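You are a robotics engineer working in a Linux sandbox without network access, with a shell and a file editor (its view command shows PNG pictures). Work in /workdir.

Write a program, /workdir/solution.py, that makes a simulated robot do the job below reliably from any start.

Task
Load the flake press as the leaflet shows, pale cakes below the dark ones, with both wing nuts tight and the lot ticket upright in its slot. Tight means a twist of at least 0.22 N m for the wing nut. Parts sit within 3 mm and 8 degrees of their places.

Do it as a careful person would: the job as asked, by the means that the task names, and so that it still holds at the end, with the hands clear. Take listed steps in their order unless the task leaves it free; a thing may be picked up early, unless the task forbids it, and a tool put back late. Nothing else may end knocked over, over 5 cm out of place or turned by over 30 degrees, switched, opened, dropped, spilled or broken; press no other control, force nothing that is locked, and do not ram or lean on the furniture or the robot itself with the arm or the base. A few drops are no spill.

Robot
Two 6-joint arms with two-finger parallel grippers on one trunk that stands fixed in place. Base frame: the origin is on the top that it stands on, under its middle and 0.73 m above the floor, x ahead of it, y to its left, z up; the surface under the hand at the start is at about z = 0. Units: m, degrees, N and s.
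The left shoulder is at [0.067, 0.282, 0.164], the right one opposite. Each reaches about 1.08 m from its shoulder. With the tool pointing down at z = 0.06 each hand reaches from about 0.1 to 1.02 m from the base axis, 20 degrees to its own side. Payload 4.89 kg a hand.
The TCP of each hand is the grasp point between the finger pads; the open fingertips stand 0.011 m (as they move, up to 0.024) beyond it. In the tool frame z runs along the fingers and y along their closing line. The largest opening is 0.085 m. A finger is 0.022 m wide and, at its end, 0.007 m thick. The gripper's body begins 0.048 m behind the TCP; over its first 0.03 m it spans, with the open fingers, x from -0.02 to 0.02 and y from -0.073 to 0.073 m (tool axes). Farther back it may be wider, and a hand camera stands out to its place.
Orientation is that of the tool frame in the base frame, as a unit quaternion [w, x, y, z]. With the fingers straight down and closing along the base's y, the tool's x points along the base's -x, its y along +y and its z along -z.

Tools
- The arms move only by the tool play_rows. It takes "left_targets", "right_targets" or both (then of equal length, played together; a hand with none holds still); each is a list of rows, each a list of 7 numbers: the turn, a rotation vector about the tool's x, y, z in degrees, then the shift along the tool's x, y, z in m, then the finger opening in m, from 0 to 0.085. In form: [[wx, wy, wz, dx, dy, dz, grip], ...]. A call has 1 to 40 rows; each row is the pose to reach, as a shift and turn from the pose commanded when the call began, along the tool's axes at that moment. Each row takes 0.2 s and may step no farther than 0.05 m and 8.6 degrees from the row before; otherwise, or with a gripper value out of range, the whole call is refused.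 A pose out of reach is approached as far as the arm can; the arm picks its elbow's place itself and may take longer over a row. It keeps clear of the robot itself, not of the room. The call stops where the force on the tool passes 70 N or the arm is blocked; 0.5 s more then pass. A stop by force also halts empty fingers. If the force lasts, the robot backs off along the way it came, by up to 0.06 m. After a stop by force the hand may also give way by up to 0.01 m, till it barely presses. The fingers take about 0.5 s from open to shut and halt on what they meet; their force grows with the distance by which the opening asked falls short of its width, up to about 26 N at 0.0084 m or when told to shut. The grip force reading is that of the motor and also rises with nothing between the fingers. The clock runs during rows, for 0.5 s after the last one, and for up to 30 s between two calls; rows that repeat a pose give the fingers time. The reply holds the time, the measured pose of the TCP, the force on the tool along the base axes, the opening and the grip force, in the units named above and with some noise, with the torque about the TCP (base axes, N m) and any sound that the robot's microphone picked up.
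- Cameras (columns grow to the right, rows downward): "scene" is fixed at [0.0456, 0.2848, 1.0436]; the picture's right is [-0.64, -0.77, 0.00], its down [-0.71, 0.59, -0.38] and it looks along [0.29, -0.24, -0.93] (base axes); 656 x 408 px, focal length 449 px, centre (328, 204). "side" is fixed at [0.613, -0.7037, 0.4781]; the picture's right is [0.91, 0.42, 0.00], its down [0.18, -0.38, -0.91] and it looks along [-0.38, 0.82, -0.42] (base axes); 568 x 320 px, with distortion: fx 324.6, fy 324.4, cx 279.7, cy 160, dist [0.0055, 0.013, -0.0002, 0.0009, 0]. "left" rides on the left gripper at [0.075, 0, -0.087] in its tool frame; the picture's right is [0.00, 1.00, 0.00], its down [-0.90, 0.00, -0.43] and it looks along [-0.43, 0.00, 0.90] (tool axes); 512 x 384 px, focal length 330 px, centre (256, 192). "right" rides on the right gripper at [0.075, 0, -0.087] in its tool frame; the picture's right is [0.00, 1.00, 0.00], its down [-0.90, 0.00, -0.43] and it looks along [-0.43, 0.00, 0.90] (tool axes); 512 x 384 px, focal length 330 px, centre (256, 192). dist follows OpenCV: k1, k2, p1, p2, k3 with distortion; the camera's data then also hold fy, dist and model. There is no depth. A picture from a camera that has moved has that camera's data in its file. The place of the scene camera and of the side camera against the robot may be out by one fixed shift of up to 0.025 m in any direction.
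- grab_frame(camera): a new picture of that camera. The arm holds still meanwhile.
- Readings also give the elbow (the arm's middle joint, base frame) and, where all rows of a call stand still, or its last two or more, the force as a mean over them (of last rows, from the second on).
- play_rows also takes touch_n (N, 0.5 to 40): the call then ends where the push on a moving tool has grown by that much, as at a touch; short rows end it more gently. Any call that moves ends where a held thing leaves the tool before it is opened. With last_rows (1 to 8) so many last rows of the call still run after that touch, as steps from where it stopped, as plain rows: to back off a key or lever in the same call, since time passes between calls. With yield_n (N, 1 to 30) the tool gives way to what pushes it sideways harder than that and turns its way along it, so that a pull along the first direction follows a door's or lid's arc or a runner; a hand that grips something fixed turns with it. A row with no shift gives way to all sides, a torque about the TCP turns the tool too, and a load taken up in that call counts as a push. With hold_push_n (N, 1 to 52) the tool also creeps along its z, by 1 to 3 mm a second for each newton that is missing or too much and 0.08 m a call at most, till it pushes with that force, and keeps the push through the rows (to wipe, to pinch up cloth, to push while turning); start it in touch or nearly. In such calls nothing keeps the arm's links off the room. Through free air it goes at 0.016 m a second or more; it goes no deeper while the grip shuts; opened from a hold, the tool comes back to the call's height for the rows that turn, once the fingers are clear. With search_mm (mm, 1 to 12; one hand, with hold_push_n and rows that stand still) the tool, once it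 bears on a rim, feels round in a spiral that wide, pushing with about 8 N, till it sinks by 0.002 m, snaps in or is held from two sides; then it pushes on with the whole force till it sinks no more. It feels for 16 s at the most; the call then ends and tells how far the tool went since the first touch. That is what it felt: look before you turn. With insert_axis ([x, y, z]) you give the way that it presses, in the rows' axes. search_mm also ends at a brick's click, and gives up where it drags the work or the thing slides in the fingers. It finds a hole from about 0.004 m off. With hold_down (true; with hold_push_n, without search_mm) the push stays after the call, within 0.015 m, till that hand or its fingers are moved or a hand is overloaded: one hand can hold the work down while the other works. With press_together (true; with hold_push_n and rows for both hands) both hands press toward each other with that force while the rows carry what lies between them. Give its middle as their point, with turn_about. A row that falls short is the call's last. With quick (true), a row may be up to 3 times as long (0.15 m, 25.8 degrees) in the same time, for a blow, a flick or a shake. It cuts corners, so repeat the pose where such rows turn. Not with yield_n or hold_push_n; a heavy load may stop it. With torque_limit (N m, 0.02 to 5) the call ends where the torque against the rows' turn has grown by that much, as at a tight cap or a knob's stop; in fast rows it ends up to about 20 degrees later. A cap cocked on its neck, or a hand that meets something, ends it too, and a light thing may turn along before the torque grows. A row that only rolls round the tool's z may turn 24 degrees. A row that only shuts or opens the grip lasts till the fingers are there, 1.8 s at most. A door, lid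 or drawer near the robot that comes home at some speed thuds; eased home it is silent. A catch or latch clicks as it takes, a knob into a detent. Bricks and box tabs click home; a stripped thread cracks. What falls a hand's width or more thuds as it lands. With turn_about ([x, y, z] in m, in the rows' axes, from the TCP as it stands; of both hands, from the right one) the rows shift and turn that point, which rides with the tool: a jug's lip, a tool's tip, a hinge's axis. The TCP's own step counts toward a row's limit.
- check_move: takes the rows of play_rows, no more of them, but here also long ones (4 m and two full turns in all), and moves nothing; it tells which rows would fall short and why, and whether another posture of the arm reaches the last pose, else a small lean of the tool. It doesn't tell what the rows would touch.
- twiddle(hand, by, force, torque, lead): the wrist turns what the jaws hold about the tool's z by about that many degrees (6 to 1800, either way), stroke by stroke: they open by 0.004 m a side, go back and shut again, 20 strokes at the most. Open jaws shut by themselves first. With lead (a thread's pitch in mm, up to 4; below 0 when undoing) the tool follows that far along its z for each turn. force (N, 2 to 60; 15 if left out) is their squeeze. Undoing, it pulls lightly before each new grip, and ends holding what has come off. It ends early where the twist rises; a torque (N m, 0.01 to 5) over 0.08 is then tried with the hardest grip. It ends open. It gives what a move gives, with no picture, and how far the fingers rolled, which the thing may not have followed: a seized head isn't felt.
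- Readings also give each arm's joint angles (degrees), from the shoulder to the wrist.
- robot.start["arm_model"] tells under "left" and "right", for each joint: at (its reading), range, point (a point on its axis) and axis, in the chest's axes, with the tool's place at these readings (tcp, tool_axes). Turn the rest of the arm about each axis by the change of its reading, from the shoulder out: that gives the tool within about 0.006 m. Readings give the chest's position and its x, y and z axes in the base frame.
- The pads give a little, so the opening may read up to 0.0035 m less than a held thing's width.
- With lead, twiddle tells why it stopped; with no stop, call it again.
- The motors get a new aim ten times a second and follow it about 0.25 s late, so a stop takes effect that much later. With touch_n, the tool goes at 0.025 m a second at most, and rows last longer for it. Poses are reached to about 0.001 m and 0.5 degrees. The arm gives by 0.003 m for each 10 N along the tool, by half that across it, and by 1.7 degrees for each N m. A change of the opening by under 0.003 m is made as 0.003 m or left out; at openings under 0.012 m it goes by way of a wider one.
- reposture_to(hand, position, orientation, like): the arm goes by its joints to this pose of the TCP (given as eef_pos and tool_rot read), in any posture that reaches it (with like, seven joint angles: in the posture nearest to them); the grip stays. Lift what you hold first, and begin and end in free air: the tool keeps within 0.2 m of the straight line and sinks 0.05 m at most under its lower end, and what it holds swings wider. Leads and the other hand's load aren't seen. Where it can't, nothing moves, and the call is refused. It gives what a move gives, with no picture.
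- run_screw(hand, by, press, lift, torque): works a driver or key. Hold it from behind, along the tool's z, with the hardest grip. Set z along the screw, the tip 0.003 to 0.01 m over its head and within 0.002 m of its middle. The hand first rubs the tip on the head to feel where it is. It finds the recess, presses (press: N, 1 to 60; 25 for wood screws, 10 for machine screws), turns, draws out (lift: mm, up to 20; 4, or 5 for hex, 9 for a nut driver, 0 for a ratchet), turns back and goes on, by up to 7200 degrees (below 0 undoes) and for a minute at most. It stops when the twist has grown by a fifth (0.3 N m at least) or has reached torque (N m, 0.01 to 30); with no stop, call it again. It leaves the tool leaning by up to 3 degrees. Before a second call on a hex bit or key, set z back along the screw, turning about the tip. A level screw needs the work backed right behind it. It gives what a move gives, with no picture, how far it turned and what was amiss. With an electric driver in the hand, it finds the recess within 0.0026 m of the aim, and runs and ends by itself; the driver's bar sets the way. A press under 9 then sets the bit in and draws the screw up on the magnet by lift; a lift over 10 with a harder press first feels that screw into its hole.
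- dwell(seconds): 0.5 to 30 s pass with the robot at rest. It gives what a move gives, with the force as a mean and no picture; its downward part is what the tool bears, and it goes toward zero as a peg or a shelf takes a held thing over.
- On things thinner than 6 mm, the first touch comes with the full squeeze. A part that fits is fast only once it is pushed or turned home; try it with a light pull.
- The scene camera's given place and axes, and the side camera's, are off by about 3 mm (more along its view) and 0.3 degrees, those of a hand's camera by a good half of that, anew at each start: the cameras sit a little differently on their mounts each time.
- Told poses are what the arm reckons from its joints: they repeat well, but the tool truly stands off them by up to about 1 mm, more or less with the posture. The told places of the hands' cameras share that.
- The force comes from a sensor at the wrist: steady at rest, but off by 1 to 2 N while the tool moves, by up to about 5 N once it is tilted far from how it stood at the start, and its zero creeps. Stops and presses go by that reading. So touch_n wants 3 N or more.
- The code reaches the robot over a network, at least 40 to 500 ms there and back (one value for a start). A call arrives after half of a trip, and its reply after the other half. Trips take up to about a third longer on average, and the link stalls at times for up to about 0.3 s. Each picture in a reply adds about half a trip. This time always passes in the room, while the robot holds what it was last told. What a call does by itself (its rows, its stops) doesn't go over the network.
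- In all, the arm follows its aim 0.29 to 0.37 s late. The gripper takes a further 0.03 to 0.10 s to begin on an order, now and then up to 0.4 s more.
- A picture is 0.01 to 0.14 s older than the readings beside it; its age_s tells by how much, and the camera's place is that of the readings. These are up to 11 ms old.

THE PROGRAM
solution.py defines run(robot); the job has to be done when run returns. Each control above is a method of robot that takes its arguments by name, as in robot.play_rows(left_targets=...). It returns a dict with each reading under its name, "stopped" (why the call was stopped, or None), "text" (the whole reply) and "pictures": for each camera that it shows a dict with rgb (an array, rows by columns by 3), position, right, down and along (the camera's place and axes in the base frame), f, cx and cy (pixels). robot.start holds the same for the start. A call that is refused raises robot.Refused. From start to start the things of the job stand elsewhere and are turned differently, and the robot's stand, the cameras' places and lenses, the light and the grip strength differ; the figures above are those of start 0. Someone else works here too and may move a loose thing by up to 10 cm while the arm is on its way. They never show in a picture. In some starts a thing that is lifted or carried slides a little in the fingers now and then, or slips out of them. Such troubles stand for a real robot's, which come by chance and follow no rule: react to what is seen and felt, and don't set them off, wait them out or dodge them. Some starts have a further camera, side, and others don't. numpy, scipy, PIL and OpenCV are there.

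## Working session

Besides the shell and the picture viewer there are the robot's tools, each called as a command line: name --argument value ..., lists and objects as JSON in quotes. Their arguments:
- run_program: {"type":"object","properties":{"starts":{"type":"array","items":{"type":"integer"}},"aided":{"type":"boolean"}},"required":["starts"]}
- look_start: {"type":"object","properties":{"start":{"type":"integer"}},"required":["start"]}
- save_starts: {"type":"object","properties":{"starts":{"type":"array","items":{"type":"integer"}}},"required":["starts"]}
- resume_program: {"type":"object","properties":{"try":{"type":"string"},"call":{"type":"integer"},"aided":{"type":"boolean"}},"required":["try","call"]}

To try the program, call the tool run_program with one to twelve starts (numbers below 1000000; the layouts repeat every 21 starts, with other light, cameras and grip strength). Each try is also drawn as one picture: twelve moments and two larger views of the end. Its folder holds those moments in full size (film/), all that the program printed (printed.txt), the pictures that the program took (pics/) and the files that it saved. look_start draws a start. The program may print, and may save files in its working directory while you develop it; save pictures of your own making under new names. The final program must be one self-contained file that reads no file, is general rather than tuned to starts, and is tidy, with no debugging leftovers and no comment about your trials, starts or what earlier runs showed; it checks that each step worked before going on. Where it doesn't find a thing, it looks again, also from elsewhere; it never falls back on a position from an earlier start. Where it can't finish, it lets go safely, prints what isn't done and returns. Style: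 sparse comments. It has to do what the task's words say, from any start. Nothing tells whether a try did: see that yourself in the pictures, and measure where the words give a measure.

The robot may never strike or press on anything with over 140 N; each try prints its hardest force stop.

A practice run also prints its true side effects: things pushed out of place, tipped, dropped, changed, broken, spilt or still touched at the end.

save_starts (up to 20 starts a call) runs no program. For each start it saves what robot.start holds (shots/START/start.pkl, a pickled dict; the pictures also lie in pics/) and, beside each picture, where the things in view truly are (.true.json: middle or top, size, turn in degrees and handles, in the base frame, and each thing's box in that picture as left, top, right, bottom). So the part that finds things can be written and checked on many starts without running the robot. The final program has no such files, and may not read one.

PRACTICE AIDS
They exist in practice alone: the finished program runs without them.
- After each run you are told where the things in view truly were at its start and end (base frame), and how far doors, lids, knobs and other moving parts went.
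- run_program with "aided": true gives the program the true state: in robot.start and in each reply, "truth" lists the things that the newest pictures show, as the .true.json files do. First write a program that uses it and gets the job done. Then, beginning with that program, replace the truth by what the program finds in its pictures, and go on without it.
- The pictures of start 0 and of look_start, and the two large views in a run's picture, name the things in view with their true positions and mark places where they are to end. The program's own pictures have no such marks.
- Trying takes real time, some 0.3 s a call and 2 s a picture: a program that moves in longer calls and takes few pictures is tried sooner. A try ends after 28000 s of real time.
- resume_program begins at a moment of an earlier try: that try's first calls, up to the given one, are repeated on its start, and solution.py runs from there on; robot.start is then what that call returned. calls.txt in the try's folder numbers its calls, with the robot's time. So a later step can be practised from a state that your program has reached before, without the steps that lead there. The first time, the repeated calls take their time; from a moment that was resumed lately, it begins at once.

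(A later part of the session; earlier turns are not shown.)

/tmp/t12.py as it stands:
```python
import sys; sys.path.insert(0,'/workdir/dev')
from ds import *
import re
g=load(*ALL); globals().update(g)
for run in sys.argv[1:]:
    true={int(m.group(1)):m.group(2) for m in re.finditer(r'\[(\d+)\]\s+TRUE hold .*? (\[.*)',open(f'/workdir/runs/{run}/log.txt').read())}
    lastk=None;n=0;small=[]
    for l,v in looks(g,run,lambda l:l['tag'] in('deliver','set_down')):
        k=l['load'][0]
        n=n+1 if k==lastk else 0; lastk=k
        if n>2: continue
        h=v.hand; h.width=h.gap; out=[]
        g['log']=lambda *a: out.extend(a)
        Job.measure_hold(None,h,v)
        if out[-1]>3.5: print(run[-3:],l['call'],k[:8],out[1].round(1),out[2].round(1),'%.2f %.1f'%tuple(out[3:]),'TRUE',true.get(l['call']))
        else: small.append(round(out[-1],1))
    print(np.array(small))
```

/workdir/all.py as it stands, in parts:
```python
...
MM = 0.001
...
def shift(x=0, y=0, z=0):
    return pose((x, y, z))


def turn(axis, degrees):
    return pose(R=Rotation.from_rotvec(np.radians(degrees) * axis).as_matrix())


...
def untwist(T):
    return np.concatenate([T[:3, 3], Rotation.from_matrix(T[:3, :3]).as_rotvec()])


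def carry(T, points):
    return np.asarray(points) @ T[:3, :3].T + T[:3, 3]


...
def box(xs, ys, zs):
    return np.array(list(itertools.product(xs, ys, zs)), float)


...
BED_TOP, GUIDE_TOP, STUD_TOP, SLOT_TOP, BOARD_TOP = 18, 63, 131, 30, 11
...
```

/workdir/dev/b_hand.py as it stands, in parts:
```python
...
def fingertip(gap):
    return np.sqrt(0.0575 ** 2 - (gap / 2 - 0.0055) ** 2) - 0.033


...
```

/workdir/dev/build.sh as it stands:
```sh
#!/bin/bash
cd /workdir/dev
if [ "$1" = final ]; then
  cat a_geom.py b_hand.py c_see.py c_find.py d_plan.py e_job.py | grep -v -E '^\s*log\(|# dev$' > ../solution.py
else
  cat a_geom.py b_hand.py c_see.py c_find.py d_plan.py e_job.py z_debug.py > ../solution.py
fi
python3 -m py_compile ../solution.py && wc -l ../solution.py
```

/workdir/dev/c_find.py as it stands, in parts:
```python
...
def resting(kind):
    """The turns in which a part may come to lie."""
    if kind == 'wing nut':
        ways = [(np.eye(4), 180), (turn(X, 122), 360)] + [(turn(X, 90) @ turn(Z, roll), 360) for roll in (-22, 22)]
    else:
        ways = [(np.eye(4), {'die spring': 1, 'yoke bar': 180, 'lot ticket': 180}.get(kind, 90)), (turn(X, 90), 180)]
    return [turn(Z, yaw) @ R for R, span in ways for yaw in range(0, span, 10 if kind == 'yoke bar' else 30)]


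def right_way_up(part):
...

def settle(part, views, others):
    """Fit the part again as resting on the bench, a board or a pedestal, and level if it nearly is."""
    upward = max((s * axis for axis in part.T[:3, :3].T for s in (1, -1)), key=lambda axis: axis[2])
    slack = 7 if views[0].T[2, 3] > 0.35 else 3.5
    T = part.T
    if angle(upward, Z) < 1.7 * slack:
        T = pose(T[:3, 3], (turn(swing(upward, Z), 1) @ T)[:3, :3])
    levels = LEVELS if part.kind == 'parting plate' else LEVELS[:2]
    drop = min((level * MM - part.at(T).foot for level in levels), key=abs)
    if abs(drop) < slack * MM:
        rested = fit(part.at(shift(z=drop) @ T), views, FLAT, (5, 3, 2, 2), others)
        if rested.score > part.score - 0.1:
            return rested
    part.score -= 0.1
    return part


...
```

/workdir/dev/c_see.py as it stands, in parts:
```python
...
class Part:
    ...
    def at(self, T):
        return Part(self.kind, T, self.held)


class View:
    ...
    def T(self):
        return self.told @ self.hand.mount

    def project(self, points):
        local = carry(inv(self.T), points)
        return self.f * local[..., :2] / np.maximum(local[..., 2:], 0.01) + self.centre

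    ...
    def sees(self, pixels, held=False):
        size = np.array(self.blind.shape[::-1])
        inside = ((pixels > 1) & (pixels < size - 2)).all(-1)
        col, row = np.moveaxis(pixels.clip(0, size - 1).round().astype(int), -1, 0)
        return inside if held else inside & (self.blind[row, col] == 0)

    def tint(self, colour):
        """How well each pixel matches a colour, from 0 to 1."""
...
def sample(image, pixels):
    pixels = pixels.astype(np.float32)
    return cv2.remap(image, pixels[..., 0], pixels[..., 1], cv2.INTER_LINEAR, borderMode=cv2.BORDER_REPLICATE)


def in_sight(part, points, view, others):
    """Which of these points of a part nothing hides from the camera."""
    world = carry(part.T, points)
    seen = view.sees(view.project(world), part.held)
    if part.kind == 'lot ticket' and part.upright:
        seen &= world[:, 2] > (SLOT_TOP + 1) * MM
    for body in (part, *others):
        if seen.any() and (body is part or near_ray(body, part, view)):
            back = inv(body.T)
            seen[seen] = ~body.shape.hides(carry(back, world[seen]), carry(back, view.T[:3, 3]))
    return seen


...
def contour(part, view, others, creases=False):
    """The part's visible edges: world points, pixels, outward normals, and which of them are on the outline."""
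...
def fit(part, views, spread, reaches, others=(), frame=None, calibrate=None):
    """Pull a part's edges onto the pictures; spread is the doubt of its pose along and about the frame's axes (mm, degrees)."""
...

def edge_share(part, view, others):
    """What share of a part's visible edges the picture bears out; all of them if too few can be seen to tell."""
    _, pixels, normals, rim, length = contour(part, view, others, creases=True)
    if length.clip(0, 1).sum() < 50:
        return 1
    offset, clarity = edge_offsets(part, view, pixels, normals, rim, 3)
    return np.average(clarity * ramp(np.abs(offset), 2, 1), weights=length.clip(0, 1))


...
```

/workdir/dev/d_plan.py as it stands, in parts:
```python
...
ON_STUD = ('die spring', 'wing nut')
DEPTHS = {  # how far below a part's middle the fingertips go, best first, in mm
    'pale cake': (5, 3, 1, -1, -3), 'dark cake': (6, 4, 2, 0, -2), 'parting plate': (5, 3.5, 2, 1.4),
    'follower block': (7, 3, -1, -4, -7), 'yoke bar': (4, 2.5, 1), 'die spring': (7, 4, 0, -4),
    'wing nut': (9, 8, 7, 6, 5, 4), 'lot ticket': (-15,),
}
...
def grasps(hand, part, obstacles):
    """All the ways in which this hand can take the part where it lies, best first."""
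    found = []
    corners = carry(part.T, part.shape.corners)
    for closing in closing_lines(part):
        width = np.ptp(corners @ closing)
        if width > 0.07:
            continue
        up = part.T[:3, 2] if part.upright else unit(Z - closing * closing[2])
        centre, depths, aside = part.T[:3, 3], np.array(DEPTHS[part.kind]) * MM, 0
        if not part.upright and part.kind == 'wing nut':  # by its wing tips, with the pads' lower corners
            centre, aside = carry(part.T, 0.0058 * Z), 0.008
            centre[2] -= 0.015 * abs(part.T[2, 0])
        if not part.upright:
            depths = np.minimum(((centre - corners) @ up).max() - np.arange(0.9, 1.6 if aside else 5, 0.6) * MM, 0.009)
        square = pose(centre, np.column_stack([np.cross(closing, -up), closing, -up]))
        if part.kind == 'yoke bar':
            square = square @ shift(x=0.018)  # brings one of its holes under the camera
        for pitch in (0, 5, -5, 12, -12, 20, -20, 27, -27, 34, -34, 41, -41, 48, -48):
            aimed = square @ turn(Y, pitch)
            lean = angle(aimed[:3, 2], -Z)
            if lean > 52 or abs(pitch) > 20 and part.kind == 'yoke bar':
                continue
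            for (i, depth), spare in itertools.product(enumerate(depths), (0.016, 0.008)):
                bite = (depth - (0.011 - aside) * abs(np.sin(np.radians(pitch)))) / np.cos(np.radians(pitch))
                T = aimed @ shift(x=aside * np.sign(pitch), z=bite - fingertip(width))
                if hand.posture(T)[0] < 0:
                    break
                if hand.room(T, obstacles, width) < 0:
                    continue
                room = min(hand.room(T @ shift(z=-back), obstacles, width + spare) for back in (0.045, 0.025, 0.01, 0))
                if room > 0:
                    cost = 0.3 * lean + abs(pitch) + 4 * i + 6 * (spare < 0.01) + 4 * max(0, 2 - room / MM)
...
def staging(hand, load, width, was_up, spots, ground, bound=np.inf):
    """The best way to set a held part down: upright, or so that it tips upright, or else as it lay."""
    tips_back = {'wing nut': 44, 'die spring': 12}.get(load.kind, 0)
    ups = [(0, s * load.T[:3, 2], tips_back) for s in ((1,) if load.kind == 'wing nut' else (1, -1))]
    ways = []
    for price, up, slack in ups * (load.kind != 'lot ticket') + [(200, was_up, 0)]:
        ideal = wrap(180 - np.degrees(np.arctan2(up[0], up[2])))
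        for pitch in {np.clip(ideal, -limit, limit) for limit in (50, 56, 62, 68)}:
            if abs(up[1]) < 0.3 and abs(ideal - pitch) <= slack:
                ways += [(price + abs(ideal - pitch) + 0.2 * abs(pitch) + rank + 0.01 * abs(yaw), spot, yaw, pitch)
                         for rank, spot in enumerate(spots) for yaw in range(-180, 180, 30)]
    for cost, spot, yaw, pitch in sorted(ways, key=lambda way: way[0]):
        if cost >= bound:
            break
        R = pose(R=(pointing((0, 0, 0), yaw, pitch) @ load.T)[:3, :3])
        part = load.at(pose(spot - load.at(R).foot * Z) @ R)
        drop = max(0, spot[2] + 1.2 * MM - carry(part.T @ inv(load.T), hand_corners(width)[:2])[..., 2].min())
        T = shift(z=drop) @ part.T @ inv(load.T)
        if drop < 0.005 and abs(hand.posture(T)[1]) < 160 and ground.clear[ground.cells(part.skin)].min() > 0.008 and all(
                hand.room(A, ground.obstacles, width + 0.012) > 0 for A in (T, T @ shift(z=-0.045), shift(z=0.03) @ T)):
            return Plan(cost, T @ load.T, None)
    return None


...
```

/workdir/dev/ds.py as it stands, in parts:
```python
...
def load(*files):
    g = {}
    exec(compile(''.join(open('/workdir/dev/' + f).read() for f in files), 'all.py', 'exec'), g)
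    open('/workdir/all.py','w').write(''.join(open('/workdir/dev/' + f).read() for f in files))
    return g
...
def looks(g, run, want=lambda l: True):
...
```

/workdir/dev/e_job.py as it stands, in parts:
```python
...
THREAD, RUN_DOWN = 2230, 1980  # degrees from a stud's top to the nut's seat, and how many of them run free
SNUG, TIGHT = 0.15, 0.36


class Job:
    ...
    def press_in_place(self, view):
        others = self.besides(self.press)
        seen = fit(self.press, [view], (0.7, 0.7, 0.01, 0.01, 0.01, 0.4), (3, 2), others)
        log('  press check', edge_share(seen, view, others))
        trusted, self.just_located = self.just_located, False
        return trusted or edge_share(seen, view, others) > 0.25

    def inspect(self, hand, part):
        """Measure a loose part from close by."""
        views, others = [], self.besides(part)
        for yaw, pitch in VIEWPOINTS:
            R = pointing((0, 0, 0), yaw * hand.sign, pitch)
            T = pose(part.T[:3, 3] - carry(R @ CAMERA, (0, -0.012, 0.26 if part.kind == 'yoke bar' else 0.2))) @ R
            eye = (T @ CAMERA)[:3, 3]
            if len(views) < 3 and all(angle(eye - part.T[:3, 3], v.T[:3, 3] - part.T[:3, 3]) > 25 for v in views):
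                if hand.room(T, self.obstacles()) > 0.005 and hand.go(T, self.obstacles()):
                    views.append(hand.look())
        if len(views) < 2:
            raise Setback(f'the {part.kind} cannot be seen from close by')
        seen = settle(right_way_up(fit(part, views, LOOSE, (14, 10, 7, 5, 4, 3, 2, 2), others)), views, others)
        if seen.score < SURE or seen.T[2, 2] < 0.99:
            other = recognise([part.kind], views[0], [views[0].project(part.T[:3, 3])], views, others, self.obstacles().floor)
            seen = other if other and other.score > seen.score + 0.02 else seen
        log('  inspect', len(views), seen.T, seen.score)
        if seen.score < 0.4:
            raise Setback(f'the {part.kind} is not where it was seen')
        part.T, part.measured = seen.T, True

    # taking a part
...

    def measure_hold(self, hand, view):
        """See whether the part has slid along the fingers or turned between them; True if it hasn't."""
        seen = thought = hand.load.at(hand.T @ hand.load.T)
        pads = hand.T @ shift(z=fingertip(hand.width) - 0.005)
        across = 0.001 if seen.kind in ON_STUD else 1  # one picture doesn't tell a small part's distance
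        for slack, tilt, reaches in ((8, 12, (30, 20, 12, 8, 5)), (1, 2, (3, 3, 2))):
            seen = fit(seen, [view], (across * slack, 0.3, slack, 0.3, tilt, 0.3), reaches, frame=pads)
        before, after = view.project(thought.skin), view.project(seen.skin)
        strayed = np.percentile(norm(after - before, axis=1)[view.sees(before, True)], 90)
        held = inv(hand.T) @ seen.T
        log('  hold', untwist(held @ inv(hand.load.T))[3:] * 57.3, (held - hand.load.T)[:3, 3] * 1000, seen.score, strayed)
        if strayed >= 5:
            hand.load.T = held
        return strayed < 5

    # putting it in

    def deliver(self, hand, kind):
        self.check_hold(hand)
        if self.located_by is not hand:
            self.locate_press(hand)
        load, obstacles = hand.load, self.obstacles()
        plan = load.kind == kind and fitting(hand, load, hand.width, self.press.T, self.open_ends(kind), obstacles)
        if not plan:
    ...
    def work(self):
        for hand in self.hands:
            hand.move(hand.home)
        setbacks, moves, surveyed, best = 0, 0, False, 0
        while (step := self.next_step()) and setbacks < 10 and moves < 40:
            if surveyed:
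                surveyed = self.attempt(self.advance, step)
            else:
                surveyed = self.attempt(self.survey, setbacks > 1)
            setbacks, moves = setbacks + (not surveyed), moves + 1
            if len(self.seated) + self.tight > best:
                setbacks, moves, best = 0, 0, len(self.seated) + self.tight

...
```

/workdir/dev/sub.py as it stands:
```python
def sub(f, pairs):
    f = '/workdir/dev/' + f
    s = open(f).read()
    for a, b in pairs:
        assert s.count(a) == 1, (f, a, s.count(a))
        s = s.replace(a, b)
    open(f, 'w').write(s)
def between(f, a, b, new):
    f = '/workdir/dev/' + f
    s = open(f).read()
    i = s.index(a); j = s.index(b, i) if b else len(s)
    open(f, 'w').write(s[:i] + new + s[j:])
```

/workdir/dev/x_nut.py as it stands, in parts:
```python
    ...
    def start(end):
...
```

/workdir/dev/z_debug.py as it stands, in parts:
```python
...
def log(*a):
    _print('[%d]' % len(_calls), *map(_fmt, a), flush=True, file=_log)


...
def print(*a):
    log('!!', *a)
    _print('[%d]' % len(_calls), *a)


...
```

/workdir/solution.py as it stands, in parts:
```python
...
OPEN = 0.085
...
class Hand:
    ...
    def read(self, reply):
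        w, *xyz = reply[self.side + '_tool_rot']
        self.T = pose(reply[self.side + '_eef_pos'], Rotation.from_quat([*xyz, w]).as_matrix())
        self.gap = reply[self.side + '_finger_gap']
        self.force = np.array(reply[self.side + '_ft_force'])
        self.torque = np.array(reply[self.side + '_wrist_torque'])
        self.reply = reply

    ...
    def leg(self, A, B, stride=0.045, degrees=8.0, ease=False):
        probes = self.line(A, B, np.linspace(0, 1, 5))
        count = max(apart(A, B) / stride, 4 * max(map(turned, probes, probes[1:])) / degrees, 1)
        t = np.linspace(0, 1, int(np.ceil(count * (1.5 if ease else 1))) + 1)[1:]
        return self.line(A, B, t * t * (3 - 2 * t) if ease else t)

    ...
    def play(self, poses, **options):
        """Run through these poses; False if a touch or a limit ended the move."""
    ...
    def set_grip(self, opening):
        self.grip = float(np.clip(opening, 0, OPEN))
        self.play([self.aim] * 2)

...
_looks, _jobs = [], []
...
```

View /tmp/m.png

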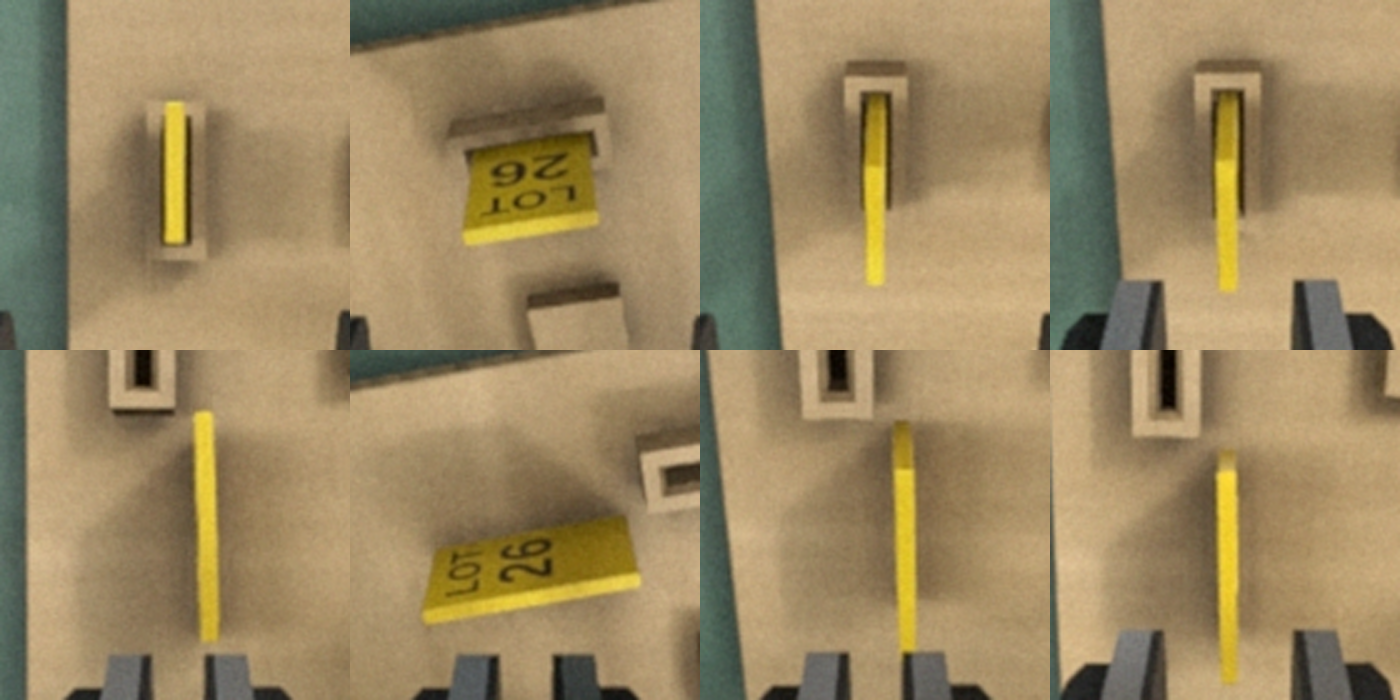

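```bash
cd /workdir/dev; python3 - <<'E'
from sub import *
sub('c_see.py', [
("        seen &= world[:, 2] > (SLOT_TOP + 1) * MM\n", "        seen &= (points[:, 2] > -0.012) | part.held  # its foot may be in a slot\n"),
("""def edge_share(part, view, others):
    \"\"\"What share of a part's visible edges the picture bears out; all of them if too few can be seen to tell.\"\"\"
    _, pixels, normals, rim, length = contour(part, view, others, creases=True)
    if length.clip(0, 1).sum() < 50:
        return 1
""", """def edge_share(part, view, others=(), least=4):
    \"\"\"What share of a part's visible edges the picture bears out; all of them if too few can be seen to tell.\"\"\"
    _, pixels, normals, rim, length = contour(part, view, others, creases=True)
    if length.clip(0, 1).sum() < least:
        return 1
"""),
])
sub('c_find.py', [
("""(turn(X, 90), 180)]
""", """(turn(X, 90), 180)]
    if kind == 'lot ticket':
        ways.append((turn(Y, 90), 180))
"""),
("""def settle(part""", '''def print_on_top(ticket, views, others):
    """The ticket with its top at the end that bears the print."""
    lead = 0
    for view, face in itertools.product(views, (-2.05, 2.05)):
        shades = []
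        for end in (1, -1):
            patch = box(np.linspace(-10, 10, 15), [face], end * np.linspace(11, 21, 11)) * MM
            seen = in_sight(ticket.at(ticket.T, held=True), patch, view, others)
            if seen.mean() > 0.7:
                pixels = view.project(carry(ticket.T, patch[seen]))
                shades.append((sample(view.light, pixels[None]).std(), sample(view.tint('yellow'), pixels[None]).mean()))
        if len(shades) == 2 and min(tint for _, tint in shades) > 0.6:
            lead += shades[0][0] - shades[1][0]
    return ticket if lead > -0.03 else ticket.at(ticket.T @ turn(X, 180))


def settle(part'''.replace("ticket.at(ticket.T, held=True)", "Part(ticket.kind, ticket.T, True)")),
])
sub('d_plan.py', [
("""        centre, depths, aside = part.T[:3, 3], np.array(DEPTHS[part.kind]) * MM, 0
        if not part.upright and part.kind == 'wing nut':  # by its wing tips, with the pads' lower corners
            centre, aside = carry(part.T, 0.0058 * Z), 0.008
            centre[2] -= 0.015 * abs(part.T[2, 0])
        if not part.upright:
            depths = np.minimum(((centre - corners) @ up).max() - np.arange(0.9, 1.6 if aside else 5, 0.6) * MM, 0.009)
""", """        centre, depths = part.T[:3, 3], np.array(DEPTHS[part.kind]) * MM
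        if not part.upright and part.kind == 'wing nut' and width > 0.03:  # by its wing tips
            centre = carry(part.T, 0.0058 * Z) - 0.015 * abs(part.T[2, 0]) * Z
        if not part.upright:
            deepest = min(((centre - corners) @ up).max() - 0.9 * MM, 0.009)
            depths = deepest - (np.array([0, 0.5]) if deepest < 0.004 else np.arange(5)) * MM
        pointed = part.kind in ON_STUD or part.kind == 'lot ticket' and width > 0.01
"""),
("""                bite = (depth - (0.011 - aside)""", """                bite = (depth - (0.011 - aside)"""),
("""            for (i, depth), spare in""", """            aside = pointed * 0.008 * min(1, abs(pitch) / 30)  # brings the pads' lower corners to a small contact
            for (i, depth), spare in"""),
("""    ups = [(0, s * load.T[:3, 2], tips_back) for s in ((1,) if load.kind == 'wing nut' else (1, -1))]
    ways = []
    for price, up, slack in ups * (load.kind != 'lot ticket') + [(200, was_up, 0)]:
""", """    x, _, z = load.T[:3, :3].T
    others = {'wing nut': [], 'lot ticket': [(100, x, 0), (100, -x, 0)]}.get(load.kind, [(0, -z, tips_back)])
    ways = []
    for price, up, slack in [(0, z, tips_back), *others, (200, was_up, 0)]:
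"""),
])
between('e_job.py', "    def measure_hold(self", "    # putting it in", '''    def measure_hold(self, hand, view):
        """See whether the part has slid along the fingers or turned between them; True if it hasn't."""
        thought = hand.load.at(hand.T @ hand.load.T)
        pads = hand.T @ shift(z=fingertip(hand.width) - 0.005)
        across = 0.001 if thought.kind in ON_STUD else 1  # one picture doesn't tell a small part's distance
        guesses = [thought.at(pads @ shift(z=slide * MM) @ turn(Y, tilt) @ inv(pads) @ thought.T)
                   for slide in (0, 2.5, 5, 8) for tilt in (0, -5, 5, -10, 10)]
        guesses.append(fit(thought, [view], (8 * across, 0.3, 8, 0.3, 12, 0.3), (30, 20, 12, 8, 5), frame=pads))
        guesses = [fit(guess, [view], (across, 0.3, 1, 0.3, 2, 0.3), (3, 3, 2), frame=pads) for guess in guesses]
        merits = np.array([edge_share(guess, view) + guess.score for guess in guesses])
        seen = guesses[0 if merits[0] > merits.max() - 0.08 else merits.argmax()]
        before, after = view.project(thought.skin), view.project(seen.skin)
        strayed = np.percentile(norm(after - before, axis=1)[view.sees(before, True)], 90)
        held = inv(hand.T) @ seen.T
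        log('  hold', untwist(held @ inv(hand.load.T))[3:] * 57.3, (held - hand.load.T)[:3, 3] * 1000, (merits[0], merits.max()), strayed)
        if strayed >= 5:
            hand.load.T = held
        return strayed < 5

''')
sub('e_job.py', [
("""        log('  press check', edge_share(seen, view, others))
""", """        log('  press check', edge_share(seen, view, others, least=50))
"""),
("return trusted or edge_share(seen, view, others) > 0.25", "return trusted or edge_share(seen, view, others, least=50) > 0.25"),
("""        part.T, part.measured = seen.T, True
""", """        part.T, part.measured = (print_on_top(seen, views, others) if part.kind == 'lot ticket' else seen).T, True
        log('  top', part.T[:3, 2])
"""),
])
E
sed -i "s/        log('  top', part.T\[:3, 2\])/        if part.kind == 'lot ticket': log('  top', part.T[:3, 2])  # dev/" e_job.py
./build.sh; sed -i "s/'%.2f %.1f'%tuple(out\[3:\])/'%.2f %.2f %.1f'%(*out[3],out[4])/" /tmp/t12.py; time python3 /tmp/t12.py 020_start105 020_start106 020_start108 020_start110 020_start111 021_start109 021_start111 021_start112 021_start114
```

```text
1590 ../solution.py
105 100 pale cak [0.1 1.4 0. ] [ 0.5 -0.4  1.5] 1.54 1.55 4.1 TRUE [0.9, -0.6, 0.5] tilt 1
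105 264 dark cak [-0.1  1.1  0.1] [-1.8 -0.7  0.9] 1.39 1.40 4.3 TRUE [-0.8, -0.3, 0.0] tilt 0
105 371 follower [-0.   0.8 -0. ] [-1.9 -0.5  0.8] 1.40 1.41 4.7 TRUE [-1.0, -0.1, -0.5] tilt 0
105 433 yoke bar [-0.   0.3 -0. ] [ 0.9 -0.5  0.4] 1.59 1.60 3.6 TRUE [-1.3, -0.5, -0.2] tilt 0
[1.8 3.1 1.9 1.7 2.5 3.1 1.4 2.4 2.5]
106 220 dark cak [-0.  -1.8  0.1] [-1.1 -0.2  7. ] 0.79 1.37 9.6 TRUE [0.7, -0.3, 4.9] tilt 1
106 318 yoke bar [ 0.   1.7 -0.2] [-0.6 -0.   2.1] 1.66 1.66 5.4 TRUE [0.1, 0.2, 2.7] tilt 2
106 821 wing nut [-0.1 -5.  -0. ] [ 0.2 -0.4  1. ] 1.55 1.61 4.8 TRUE [0.6, 0.0, 0.7] tilt 7
[1.9 1.3 2.7 2.8 1.2 2.6 0.3 3.3 1.9 3.2 1.  0.3 1.9 1.  1.9 0.4]
108 220 dark cak [-0.  -0.4 -0. ] [-1.3  0.5  5.5] 0.79 1.39 7.0 TRUE [0.3, 0.3, 4.0] tilt 0
108 306 yoke bar [ 0.   3.4 -0. ] [0.7 0.5 3.6] 1.58 1.60 12.6 TRUE [1.3, -0.1, 4.3] tilt 4
108 427 wing nut [-0.1 -0.1  0.1] [ 0.  -0.7  2. ] 1.31 1.33 3.9 TRUE [-0.9, -0.6, 2.6] tilt 0
[1.8 2.  2.2 1.8 1.7 2.3 0.7 2.3 1.9 1.4 0.4 1.5 3.3 1.4 0.8]
[1.5 1.4 1.9 1.5 2.4 2.6 1.3 2.2 1.6 1.8 0.4 0.6 1.3 0.8 1.2 1.1]
111 54 pale cak [-0.1 -8.7  0.1] [-1.7  0.2  8.8] 0.62 1.49 13.3 TRUE [-1.4, 0.3, 8.3] tilt 9
[3.2 2.4 2.7 2.2 2.3 2.2 1.7 2.5 1.6 1.3 1.2 0.5 3.1]
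109 140 parting  [-0.3  9.9 -0. ] [1.1 0.8 2.3] 1.01 1.69 11.9 TRUE [1.5, 0.3, 0.8] tilt 11
[2.1 2.9 2.5 1.4]
[3.3 3.1 2.6 1.3 0.6 2.6 2.5 2.4 2.1 2.9 1.1 1.1 0.6 2.4 2.  1.1]
112 385 die spri [-0.  -1.1 -0. ] [0.1 0.4 3. ] 1.21 1.48 5.8 TRUE [0.0, -0.6, 0.3] tilt 10
112 1187 lot tick [-0.3 -7.9  0. ] [-7.2  0.9  2.4] 1.21 1.36 15.3 TRUE [-9.8, 0.3, -9.3] tilt 92
112 1191 lot tick [0.2 2.3 0.1] [-0.4 -1.4 -1.4] 0.19 0.75 5.7 TRUE [-2.6, -1.3, -11.2] tilt 100
112 1195 lot tick [-0.1  1.5 -0.2] [0.9 1.  0.5] 1.18 1.25 3.6 TRUE [-2.2, 1.1, -8.3] tilt 99
[1.3 2.2 2.  3.  2.4 1.6 2.2 2.6 2.4 3.3 1.2 1.3 2.1 1.8]
114 100 pale cak [ 0.1 -1.5 -0.1] [-1.5  0.3  4.7] 1.56 1.58 6.2 TRUE [-1.5, 0.3, 4.5] tilt 1
114 160 parting  [-0.   0.3  0.1] [-0.5 -0.3  4.6] 0.92 1.45 7.0 TRUE [0.5, 0.1, 4.1] tilt 0
114 416 die spri [ 0.1 -0.1  0. ] [0.  0.4 1.9] 1.49 1.56 3.8 TRUE [-0.3, 0.4, 2.9] tilt 1
[2.3 2.7 0.2 1.5 2.  2.  2.8 2.4 2.1 1.1 1.8 2.9 2.6 0.6]
real	0m16.027s
user	0m15.237s
sys	0m0.487s
```

```bash
cd /workdir/dev; python3 - <<'E'
from sub import *
sub('e_job.py', [
("setbacks < 10 and moves < 40:", "setbacks < MOST_SETBACKS and moves < MOST_MOVES:"),
("SNUG, TIGHT = 0.15, 0.36\n", "SNUG, TIGHT = 0.15, 0.36\nMOST_SETBACKS, MOST_MOVES = 12, 60  # without progress\n"),
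])
E
cat > z_faults.py <<'E'


_follow, _rng = Hand.follow, []


def _faulty_follow(self, stops):
    import sys
    if not _rng:
        _rng.append(np.random.default_rng(int(self.robot.start['pictures']['scene']['rgb'][::7, ::7].sum()) + SEED))
    rng = _rng[0]
    if self.load and FAULTS.get(self.load.kind) and sys._getframe(3).f_code.co_name == 'deliver':
        FAULTS[self.load.kind] -= 1
        path = [T for A, B in zip(stops, stops[1:]) for T in self.leg(A, B, ease=True)]
        cut = max(1, int(len(path) * rng.uniform(*WHERE)))
        self.play(path[:cut])
        log('!! INJECTED DROP', self.load.kind, self.T[:3, 3] * 1000)
        self.grip = min(OPEN, self.gap + 0.02)
        self.play(path[cut:cut + 2] or [self.aim] * 2)
        self.set_grip(0)
        _jobs[0].injected = True
        return False
    return _follow(self, stops)


Hand.follow = _faulty_follow
MOST_SETBACKS, MOST_MOVES = 12 + 3 * max(FAULTS.values()), 60 + 15 * max(FAULTS.values())
E
cat > mk.py <<'E'
"""mk.py 'FAULTS dict' 'where tuple' seed [run call]: debug build with injected drops and a preset state"""
import sys, os, pickle, numpy as np
os.system('/workdir/dev/build.sh')
s = '\nFAULTS, WHERE, SEED = %s, %s, %s\n' % tuple(sys.argv[1:4]) + open('/workdir/dev/z_faults.py').read()
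if len(sys.argv) > 4:
    l = [l for l in pickle.load(open(f'/workdir/runs/{sys.argv[4]}/looks.pkl', 'rb')) if l['call'] >= int(sys.argv[5])][0]
    s += f'''

_init2 = Job.__init__


def _preset(self, robot):
    _init2(self, robot)
    self.press = Part('press', np.array({l['press'].tolist()}))
    self.seated = {{k: np.array(T) for k, T in { {k: T.tolist() for k, T in l['seated'].items()} }.items()}}
    self.stands = [np.array(p) for p in {[p.round(4).tolist() for p in l['stands']]}]
    self.tight = {len(l['seated']) == 13}


Job.__init__ = _preset
'''
open('/workdir/solution.py', 'a').write(s)
E
/tmp/lg 021_start112 850 870 | grep "==\|press r"; python3 mk.py "{'lot ticket': 6}" "(0.1, 0.6)" 0 021_start112 860
```

```text
[858] == lot ticket None
[867] press right 3 <[326.6, 74.8, 0.0] yaw 20.3 tilt 0.0> 0.798 [2.0, -0.2, -2.2, 0.0, 0.1, -0.0]
1591 ../solution.py
```

resume_program --try "021_start112" --call 858 --aided true

```text
start 112: the program ran to its end; ended at 1350 s after 3 calls; force stops 0; side effects: none; picture: runs/022_start112/film.png
truly, at the start (base frame, m): press bed middle [0.327, 0.074, 0.065], turned 20.0 degrees; pale leaf cake middle [0.205, 0.394, 0.019], turned -30.0 degrees; dark leaf cake middle [0.3, 0.38, 0.019], turned 158.0 degrees; parting plate middle [0.312, -0.085, 0.023], turned -90.0 degrees; follower block middle [0.415, 0.37, 0.025], turned -58.0 degrees; die spring middle [0.244, 0.187, 0.009], turned 0.0 degrees; pale leaf cake middle [0.206, 0.276, 0.019], turned -12.0 degrees; dark leaf cake middle [0.338, 0.273, 0.019], turned -88.0 degrees; parting plate middle [0.312, -0.17, 0.023], turned -90.0 degrees; follower block middle [0.444, 0.212, 0.021], turned 0.0 degrees; die spring middle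 [0.285, 0.264, 0.024], turned -21.0 degrees; yoke bar middle [0.4, -0.15, 0.017], turned -90.0 degrees; lot ticket middle [0.315, -0.235, 0.036], turned 180.0 degrees; wing nut middle [0.217, -0.086, 0.022], turned -130.0 degrees; wing nut middle [0.254, -0.242, 0.022], turned -89.0 degrees; flake press leaflet middle [0.595, 0.057, 0.133], turned -87.0 degrees
truly, at the end (base frame, m): press bed middle [0.327, 0.074, 0.065], turned 20.0 degrees; pale leaf cake middle [0.36, 0.087, 0.026], turned -160.0 degrees; dark leaf cake middle [0.361, 0.086, 0.047], turned 110.0 degrees; parting plate middle [0.294, 0.062, 0.036], turned -70.0 degrees; follower block middle [0.361, 0.087, 0.069], turned -70.0 degrees; die spring middle [0.243, 0.044, 0.108], turned -178.0 degrees; pale leaf cake middle [0.293, 0.062, 0.026], turned 20.0 degrees; dark leaf cake middle [0.294, 0.062, 0.047], turned -70.0 degrees; parting plate middle [0.36, 0.087, 0.036], turned -160.0 degrees; follower block middle [0.294, 0.062, 0.069], turned 20.0 degrees; die spring middle [0.41, 0.105, 0.108], turned -40.0 degrees; yoke bar middle [0.327, 0.075, 0.089], turned -160.0 degrees; lot ticket middle [0.315, -0.235, 0.036], turned -180.0 degrees; wing nut middle [0.411, 0.105, 0.131], turned 34.0 degrees; wing nut middle [0.244, 0.043, 0.131], turned -83.0 degrees; filter flannel middle [0.425, -0.403, 0.02], its own corners [[0.413, -0.408, 0.001], [0.348, -0.49, 0.01], [0.378, -0.491, 0.041], [0.548, -0.341, 0.001]], 26% lying open
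[3] Traceback (most recent call last):
  File "solution.py", line 1555, in run
    _run(_Recorder(robot))
    ~~~~^^^^^^^^^^^^^^^^^^
  File "solution.py", line 1494, in run
    job.work()
    ~~~~~~~~^^
  File "solution.py", line 1475, in work
    surveyed = self.attempt(self.survey, setbacks > 1)
  File "solution.py", line 1460, in attempt
    action(*arguments)
    ~~~~~~^^^^^^^^^^^^
  File "solution.py", line 1106, in survey
    if hand.go(shift(x, y * hand.sign, 0.48) @ OVERHEAD, self.obstacles())]
       ~~~~~~~^^^^^^^^^^^^^^^^^^^^^^^^^^^^^^^^^^^^^^^^^^^^^^^^^^^^^^^^^^^^
  File "solution.py", line 414, in go
    return stops is not None and self.follow(stops)
                                 ~~~~~~~~~~~^^^^^^^
  File "solution.py", line 1602, in _faulty_follow
    _rng.append(np.random.default_rng(int(self.robot.start['pictures']['scene']['rgb'][::7, ::7].sum()) + SEED))
                                          ~~~~~~~~~~~~~~~~~~~~~~~~~~~~^^^^^^^^^
KeyError: 'scene'
```

```bash
cd /workdir/dev; sed -i "s/int(self.robot.start\['pictures'\]\['scene'\]\['rgb'\]\[::7, ::7\].sum()) + SEED/int(1e4 * np.abs(self.robot.start['right_eef_pos']).sum()) + SEED/" z_faults.py; python3 mk.py "{'lot ticket': 6}" "(0.1, 0.6)" 0 021_start112 860
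```

```text
1591 ../solution.py
```

resume_program --try "021_start112" --call 858 --aided true

```text
start 112: the program ran to its end; ended at 2619 s after 1131 calls; force stops 0; side effects: wj ticket on the floor; picture: runs/023_start112/film.png
truly, at the start (base frame, m): press bed middle [0.327, 0.074, 0.065], turned 20.0 degrees; pale leaf cake middle [0.205, 0.394, 0.019], turned -30.0 degrees; dark leaf cake middle [0.3, 0.38, 0.019], turned 158.0 degrees; parting plate middle [0.312, -0.085, 0.023], turned -90.0 degrees; follower block middle [0.415, 0.37, 0.025], turned -58.0 degrees; die spring middle [0.244, 0.187, 0.009], turned 0.0 degrees; pale leaf cake middle [0.206, 0.276, 0.019], turned -12.0 degrees; dark leaf cake middle [0.338, 0.273, 0.019], turned -88.0 degrees; parting plate middle [0.312, -0.17, 0.023], turned -90.0 degrees; follower block middle [0.444, 0.212, 0.021], turned 0.0 degrees; die spring middle [0.285, 0.264, 0.024], turned -21.0 degrees; yoke bar middle [0.4, -0.15, 0.017], turned -90.0 degrees; lot ticket middle [0.315, -0.235, 0.036], turned 180.0 degrees; wing nut middle [0.217, -0.086, 0.022], turned -130.0 degrees; wing nut middle [0.254, -0.242, 0.022], turned -89.0 degrees; flake press leaflet middle [0.595, 0.057, 0.133], turned -87.0 degrees
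truly, at the end (base frame, m): press bed middle [0.327, 0.074, 0.065], turned 20.0 degrees; pale leaf cake middle [0.36, 0.087, 0.026], turned -160.0 degrees; dark leaf cake middle [0.361, 0.086, 0.047], turned 110.0 degrees; parting plate middle [0.294, 0.062, 0.036], turned -70.0 degrees; follower block middle [0.361, 0.087, 0.069], turned -70.0 degrees; die spring middle [0.243, 0.044, 0.108], turned -178.0 degrees; pale leaf cake middle [0.293, 0.062, 0.026], turned 20.0 degrees; dark leaf cake middle [0.294, 0.062, 0.047], turned -70.0 degrees; follower block middle [0.294, 0.062, 0.069], turned 20.0 degrees; die spring middle [0.41, 0.105, 0.108], turned -40.0 degrees; yoke bar middle [0.327, 0.075, 0.089], turned -160.0 degrees; lot ticket middle [-0.391, -0.445, -0.728], turned 167.0 degrees; wing nut middle [0.411, 0.105, 0.131], turned 34.0 degrees; wing nut middle [0.244, 0.043, 0.131], turned -83.0 degrees; filter flannel middle [0.425, -0.403, 0.02], its own corners [[0.413, -0.408, 0.001], [0.348, -0.49, 0.01], [0.378, -0.491, 0.041], [0.548, -0.341, 0.001]], 26% lying open; muslin middle [0.313, 0.54, 0.021], its own corners [[0.32, 0.576, 0.001], [0.413, 0.572, 0.02], [0.236, 0.559, 0.02], [0.179, 0.556, 0.005]], 20% lying open
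[44] Setback: the lot ticket has slipped out of the fingers.
[98] Setback: the lot ticket has slipped out of the fingers.
[134] Setback: no lot ticket is in sight.
[170] Setback: no lot ticket is in sight.
[206] Setback: no lot ticket is in sight.
[242] Setback: no lot ticket is in sight.
[278] Setback: no lot ticket is in sight.
[314] Setback: no lot ticket is in sight.
[350] Setback: no lot ticket is in sight.
[386] Setback: no lot ticket is in sight.
[422] Setback: no lot ticket is in sight.
[458] Setback: no lot ticket is in sight.
[494] Setback: no lot ticket is in sight.
[530] Setback: no lot ticket is in sight.
[566] Setback: no lot ticket is in sight.
[602] Setback: no lot ticket is in sight.
[638] Setback: no lot ticket is in sight.
[694] Setback: the lot ticket is not where it was seen.
[732] Setback: no lot ticket is in sight.
[768] Setback: no lot ticket is in sight.
[804] Setback: no lot ticket is in sight.
[840] Setback: no lot ticket is in sight.
[876] Setback: no lot ticket is in sight.
[912] Setback: no lot ticket is in sight.
[948] Setback: no lot ticket is in sight.
[984] Setback: no lot ticket is in sight.
[1020] Setback: no lot ticket is in sight.
[1056] Setback: no lot ticket is in sight.
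[1092] Setback: no lot ticket is in sight.
[1128] Setback: no lot ticket is in sight.
[1131] Not done: 1 x lot ticket not in place
```

```bash
cd /workdir/dev; ls; wc -l *.py; /tmp/lg 023_start112 0 140
```

```text
a_geom.py
b_hand.py
base0.py
build.sh
c_find.py
c_see.py
collect.py
crop.py
d_plan.py
ds.py
e_job.py
fitreach.py
kin.py
meas.py
mk.py
mont.py
sub.py
x_common.py
x_nut.py
x_phys.py
x_t.py
z_debug.py
z_faults.py
   184 a_geom.py
   233 b_hand.py
    42 base0.py
   202 c_find.py
   229 c_see.py
    50 collect.py
    13 crop.py
   193 d_plan.py
    50 ds.py
   455 e_job.py
    39 fitreach.py
    27 kin.py
    44 meas.py
    22 mk.py
    14 mont.py
    12 sub.py
    22 x_common.py
    51 x_nut.py
    80 x_phys.py
    23 x_t.py
    95 z_debug.py
    26 z_faults.py
  2106 total
[25] press right 3 <[326.7, 74.8, 0.0] yaw 20.2 tilt 0.0> 0.7997 [1.6, -0.4, -1.8, 0.0, 0.1, 0.0]
[25]   seated? lot ticket 0 [-0.2, 2.3, 5.4] 5.088 0
[25] survey ((lot ticket <[315.2, -233.7, 36.0] yaw 0.2 tilt 0.0> 0.9399))
[25] == lot ticket None
[34]   inspect 3 <[314.7, -234.3, 36.0] yaw -0.1 tilt 0.0> 0.8333
[34]   top [0.0, -0.0, 1.0]
[34]   grasp 0.1113 <[314.7, -234.3, 75.4] yaw 179.9 tilt 180.0> 0.004
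[37]   pre-grasp [-0.0, -0.1, 0.0] 0.4035 0.7967
[39]   gripped 0.004 20.7 [0.4, 0.2, 0.4]
[40] == lot ticket lot ticket
[42] !! INJECTED DROP lot ticket [314.8, -226.2, 108.0]
[44] !! Setback: the lot ticket has slipped out of the fingers.
[70] press left 3 <[327.0, 74.4, 0.0] yaw 20.1 tilt 0.0> 0.7735 [0.1, -1.1, 0.2, 0.0, -0.0, -0.0]
[70]   seated? lot ticket 0 [-2.0, -0.6, -0.7] 2.082 0
[70] survey ((lot ticket <[313.9, -191.2, 18.9] yaw 1.0 tilt 76.8> 0.9134))
[70] == lot ticket None
[81] press right 3 <[326.9, 74.7, 0.0] yaw 20.2 tilt 0.0> 0.791 [1.6, -0.4, -1.8, 0.0, 0.1, 0.0]
[90]   inspect 3 <[314.0, -191.5, 19.8] yaw -0.1 tilt 75.2> 0.8013
[90]   top [-0.0, 1.0, 0.3]
[90]   grasp 20.82 <[313.4, -190.7, 38.8] yaw 89.5 tilt 167.9> 0.03
[93]   pre-grasp [-0.2, -0.2, -0.0] 0.6579 0.8755
[95]   gripped 0.03 24 [-0.2, 0.5, 0.1]
[96] == lot ticket lot ticket
[96]   staging 12.64 <[308.0, -336.0, 25.0] yaw 90.0 tilt 0.0> <[326.2, -336.0, 31.1] yaw -180.0 tilt 116.8>
[98]   STOP stopped in row 23 (right hand): the held thing left the tool; the commanded pose is now the measured one
[98]   SOUND heard: thud
[98] !! Setback: the lot ticket has slipped out of the fingers.
[99]   SOUND heard: thud
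[134] press left 3 <[327.0, 74.5, 0.0] yaw 20.2 tilt 0.0> 0.7675 [0.1, -1.1, 0.2, 0.0, -0.0, -0.0]
[134]   seated? lot ticket 0 [-1.7, 1.3, -0.3] 4.544 0
[134] survey ()
[134] == lot ticket None
[134] !! Setback: no lot ticket is in sight.
```

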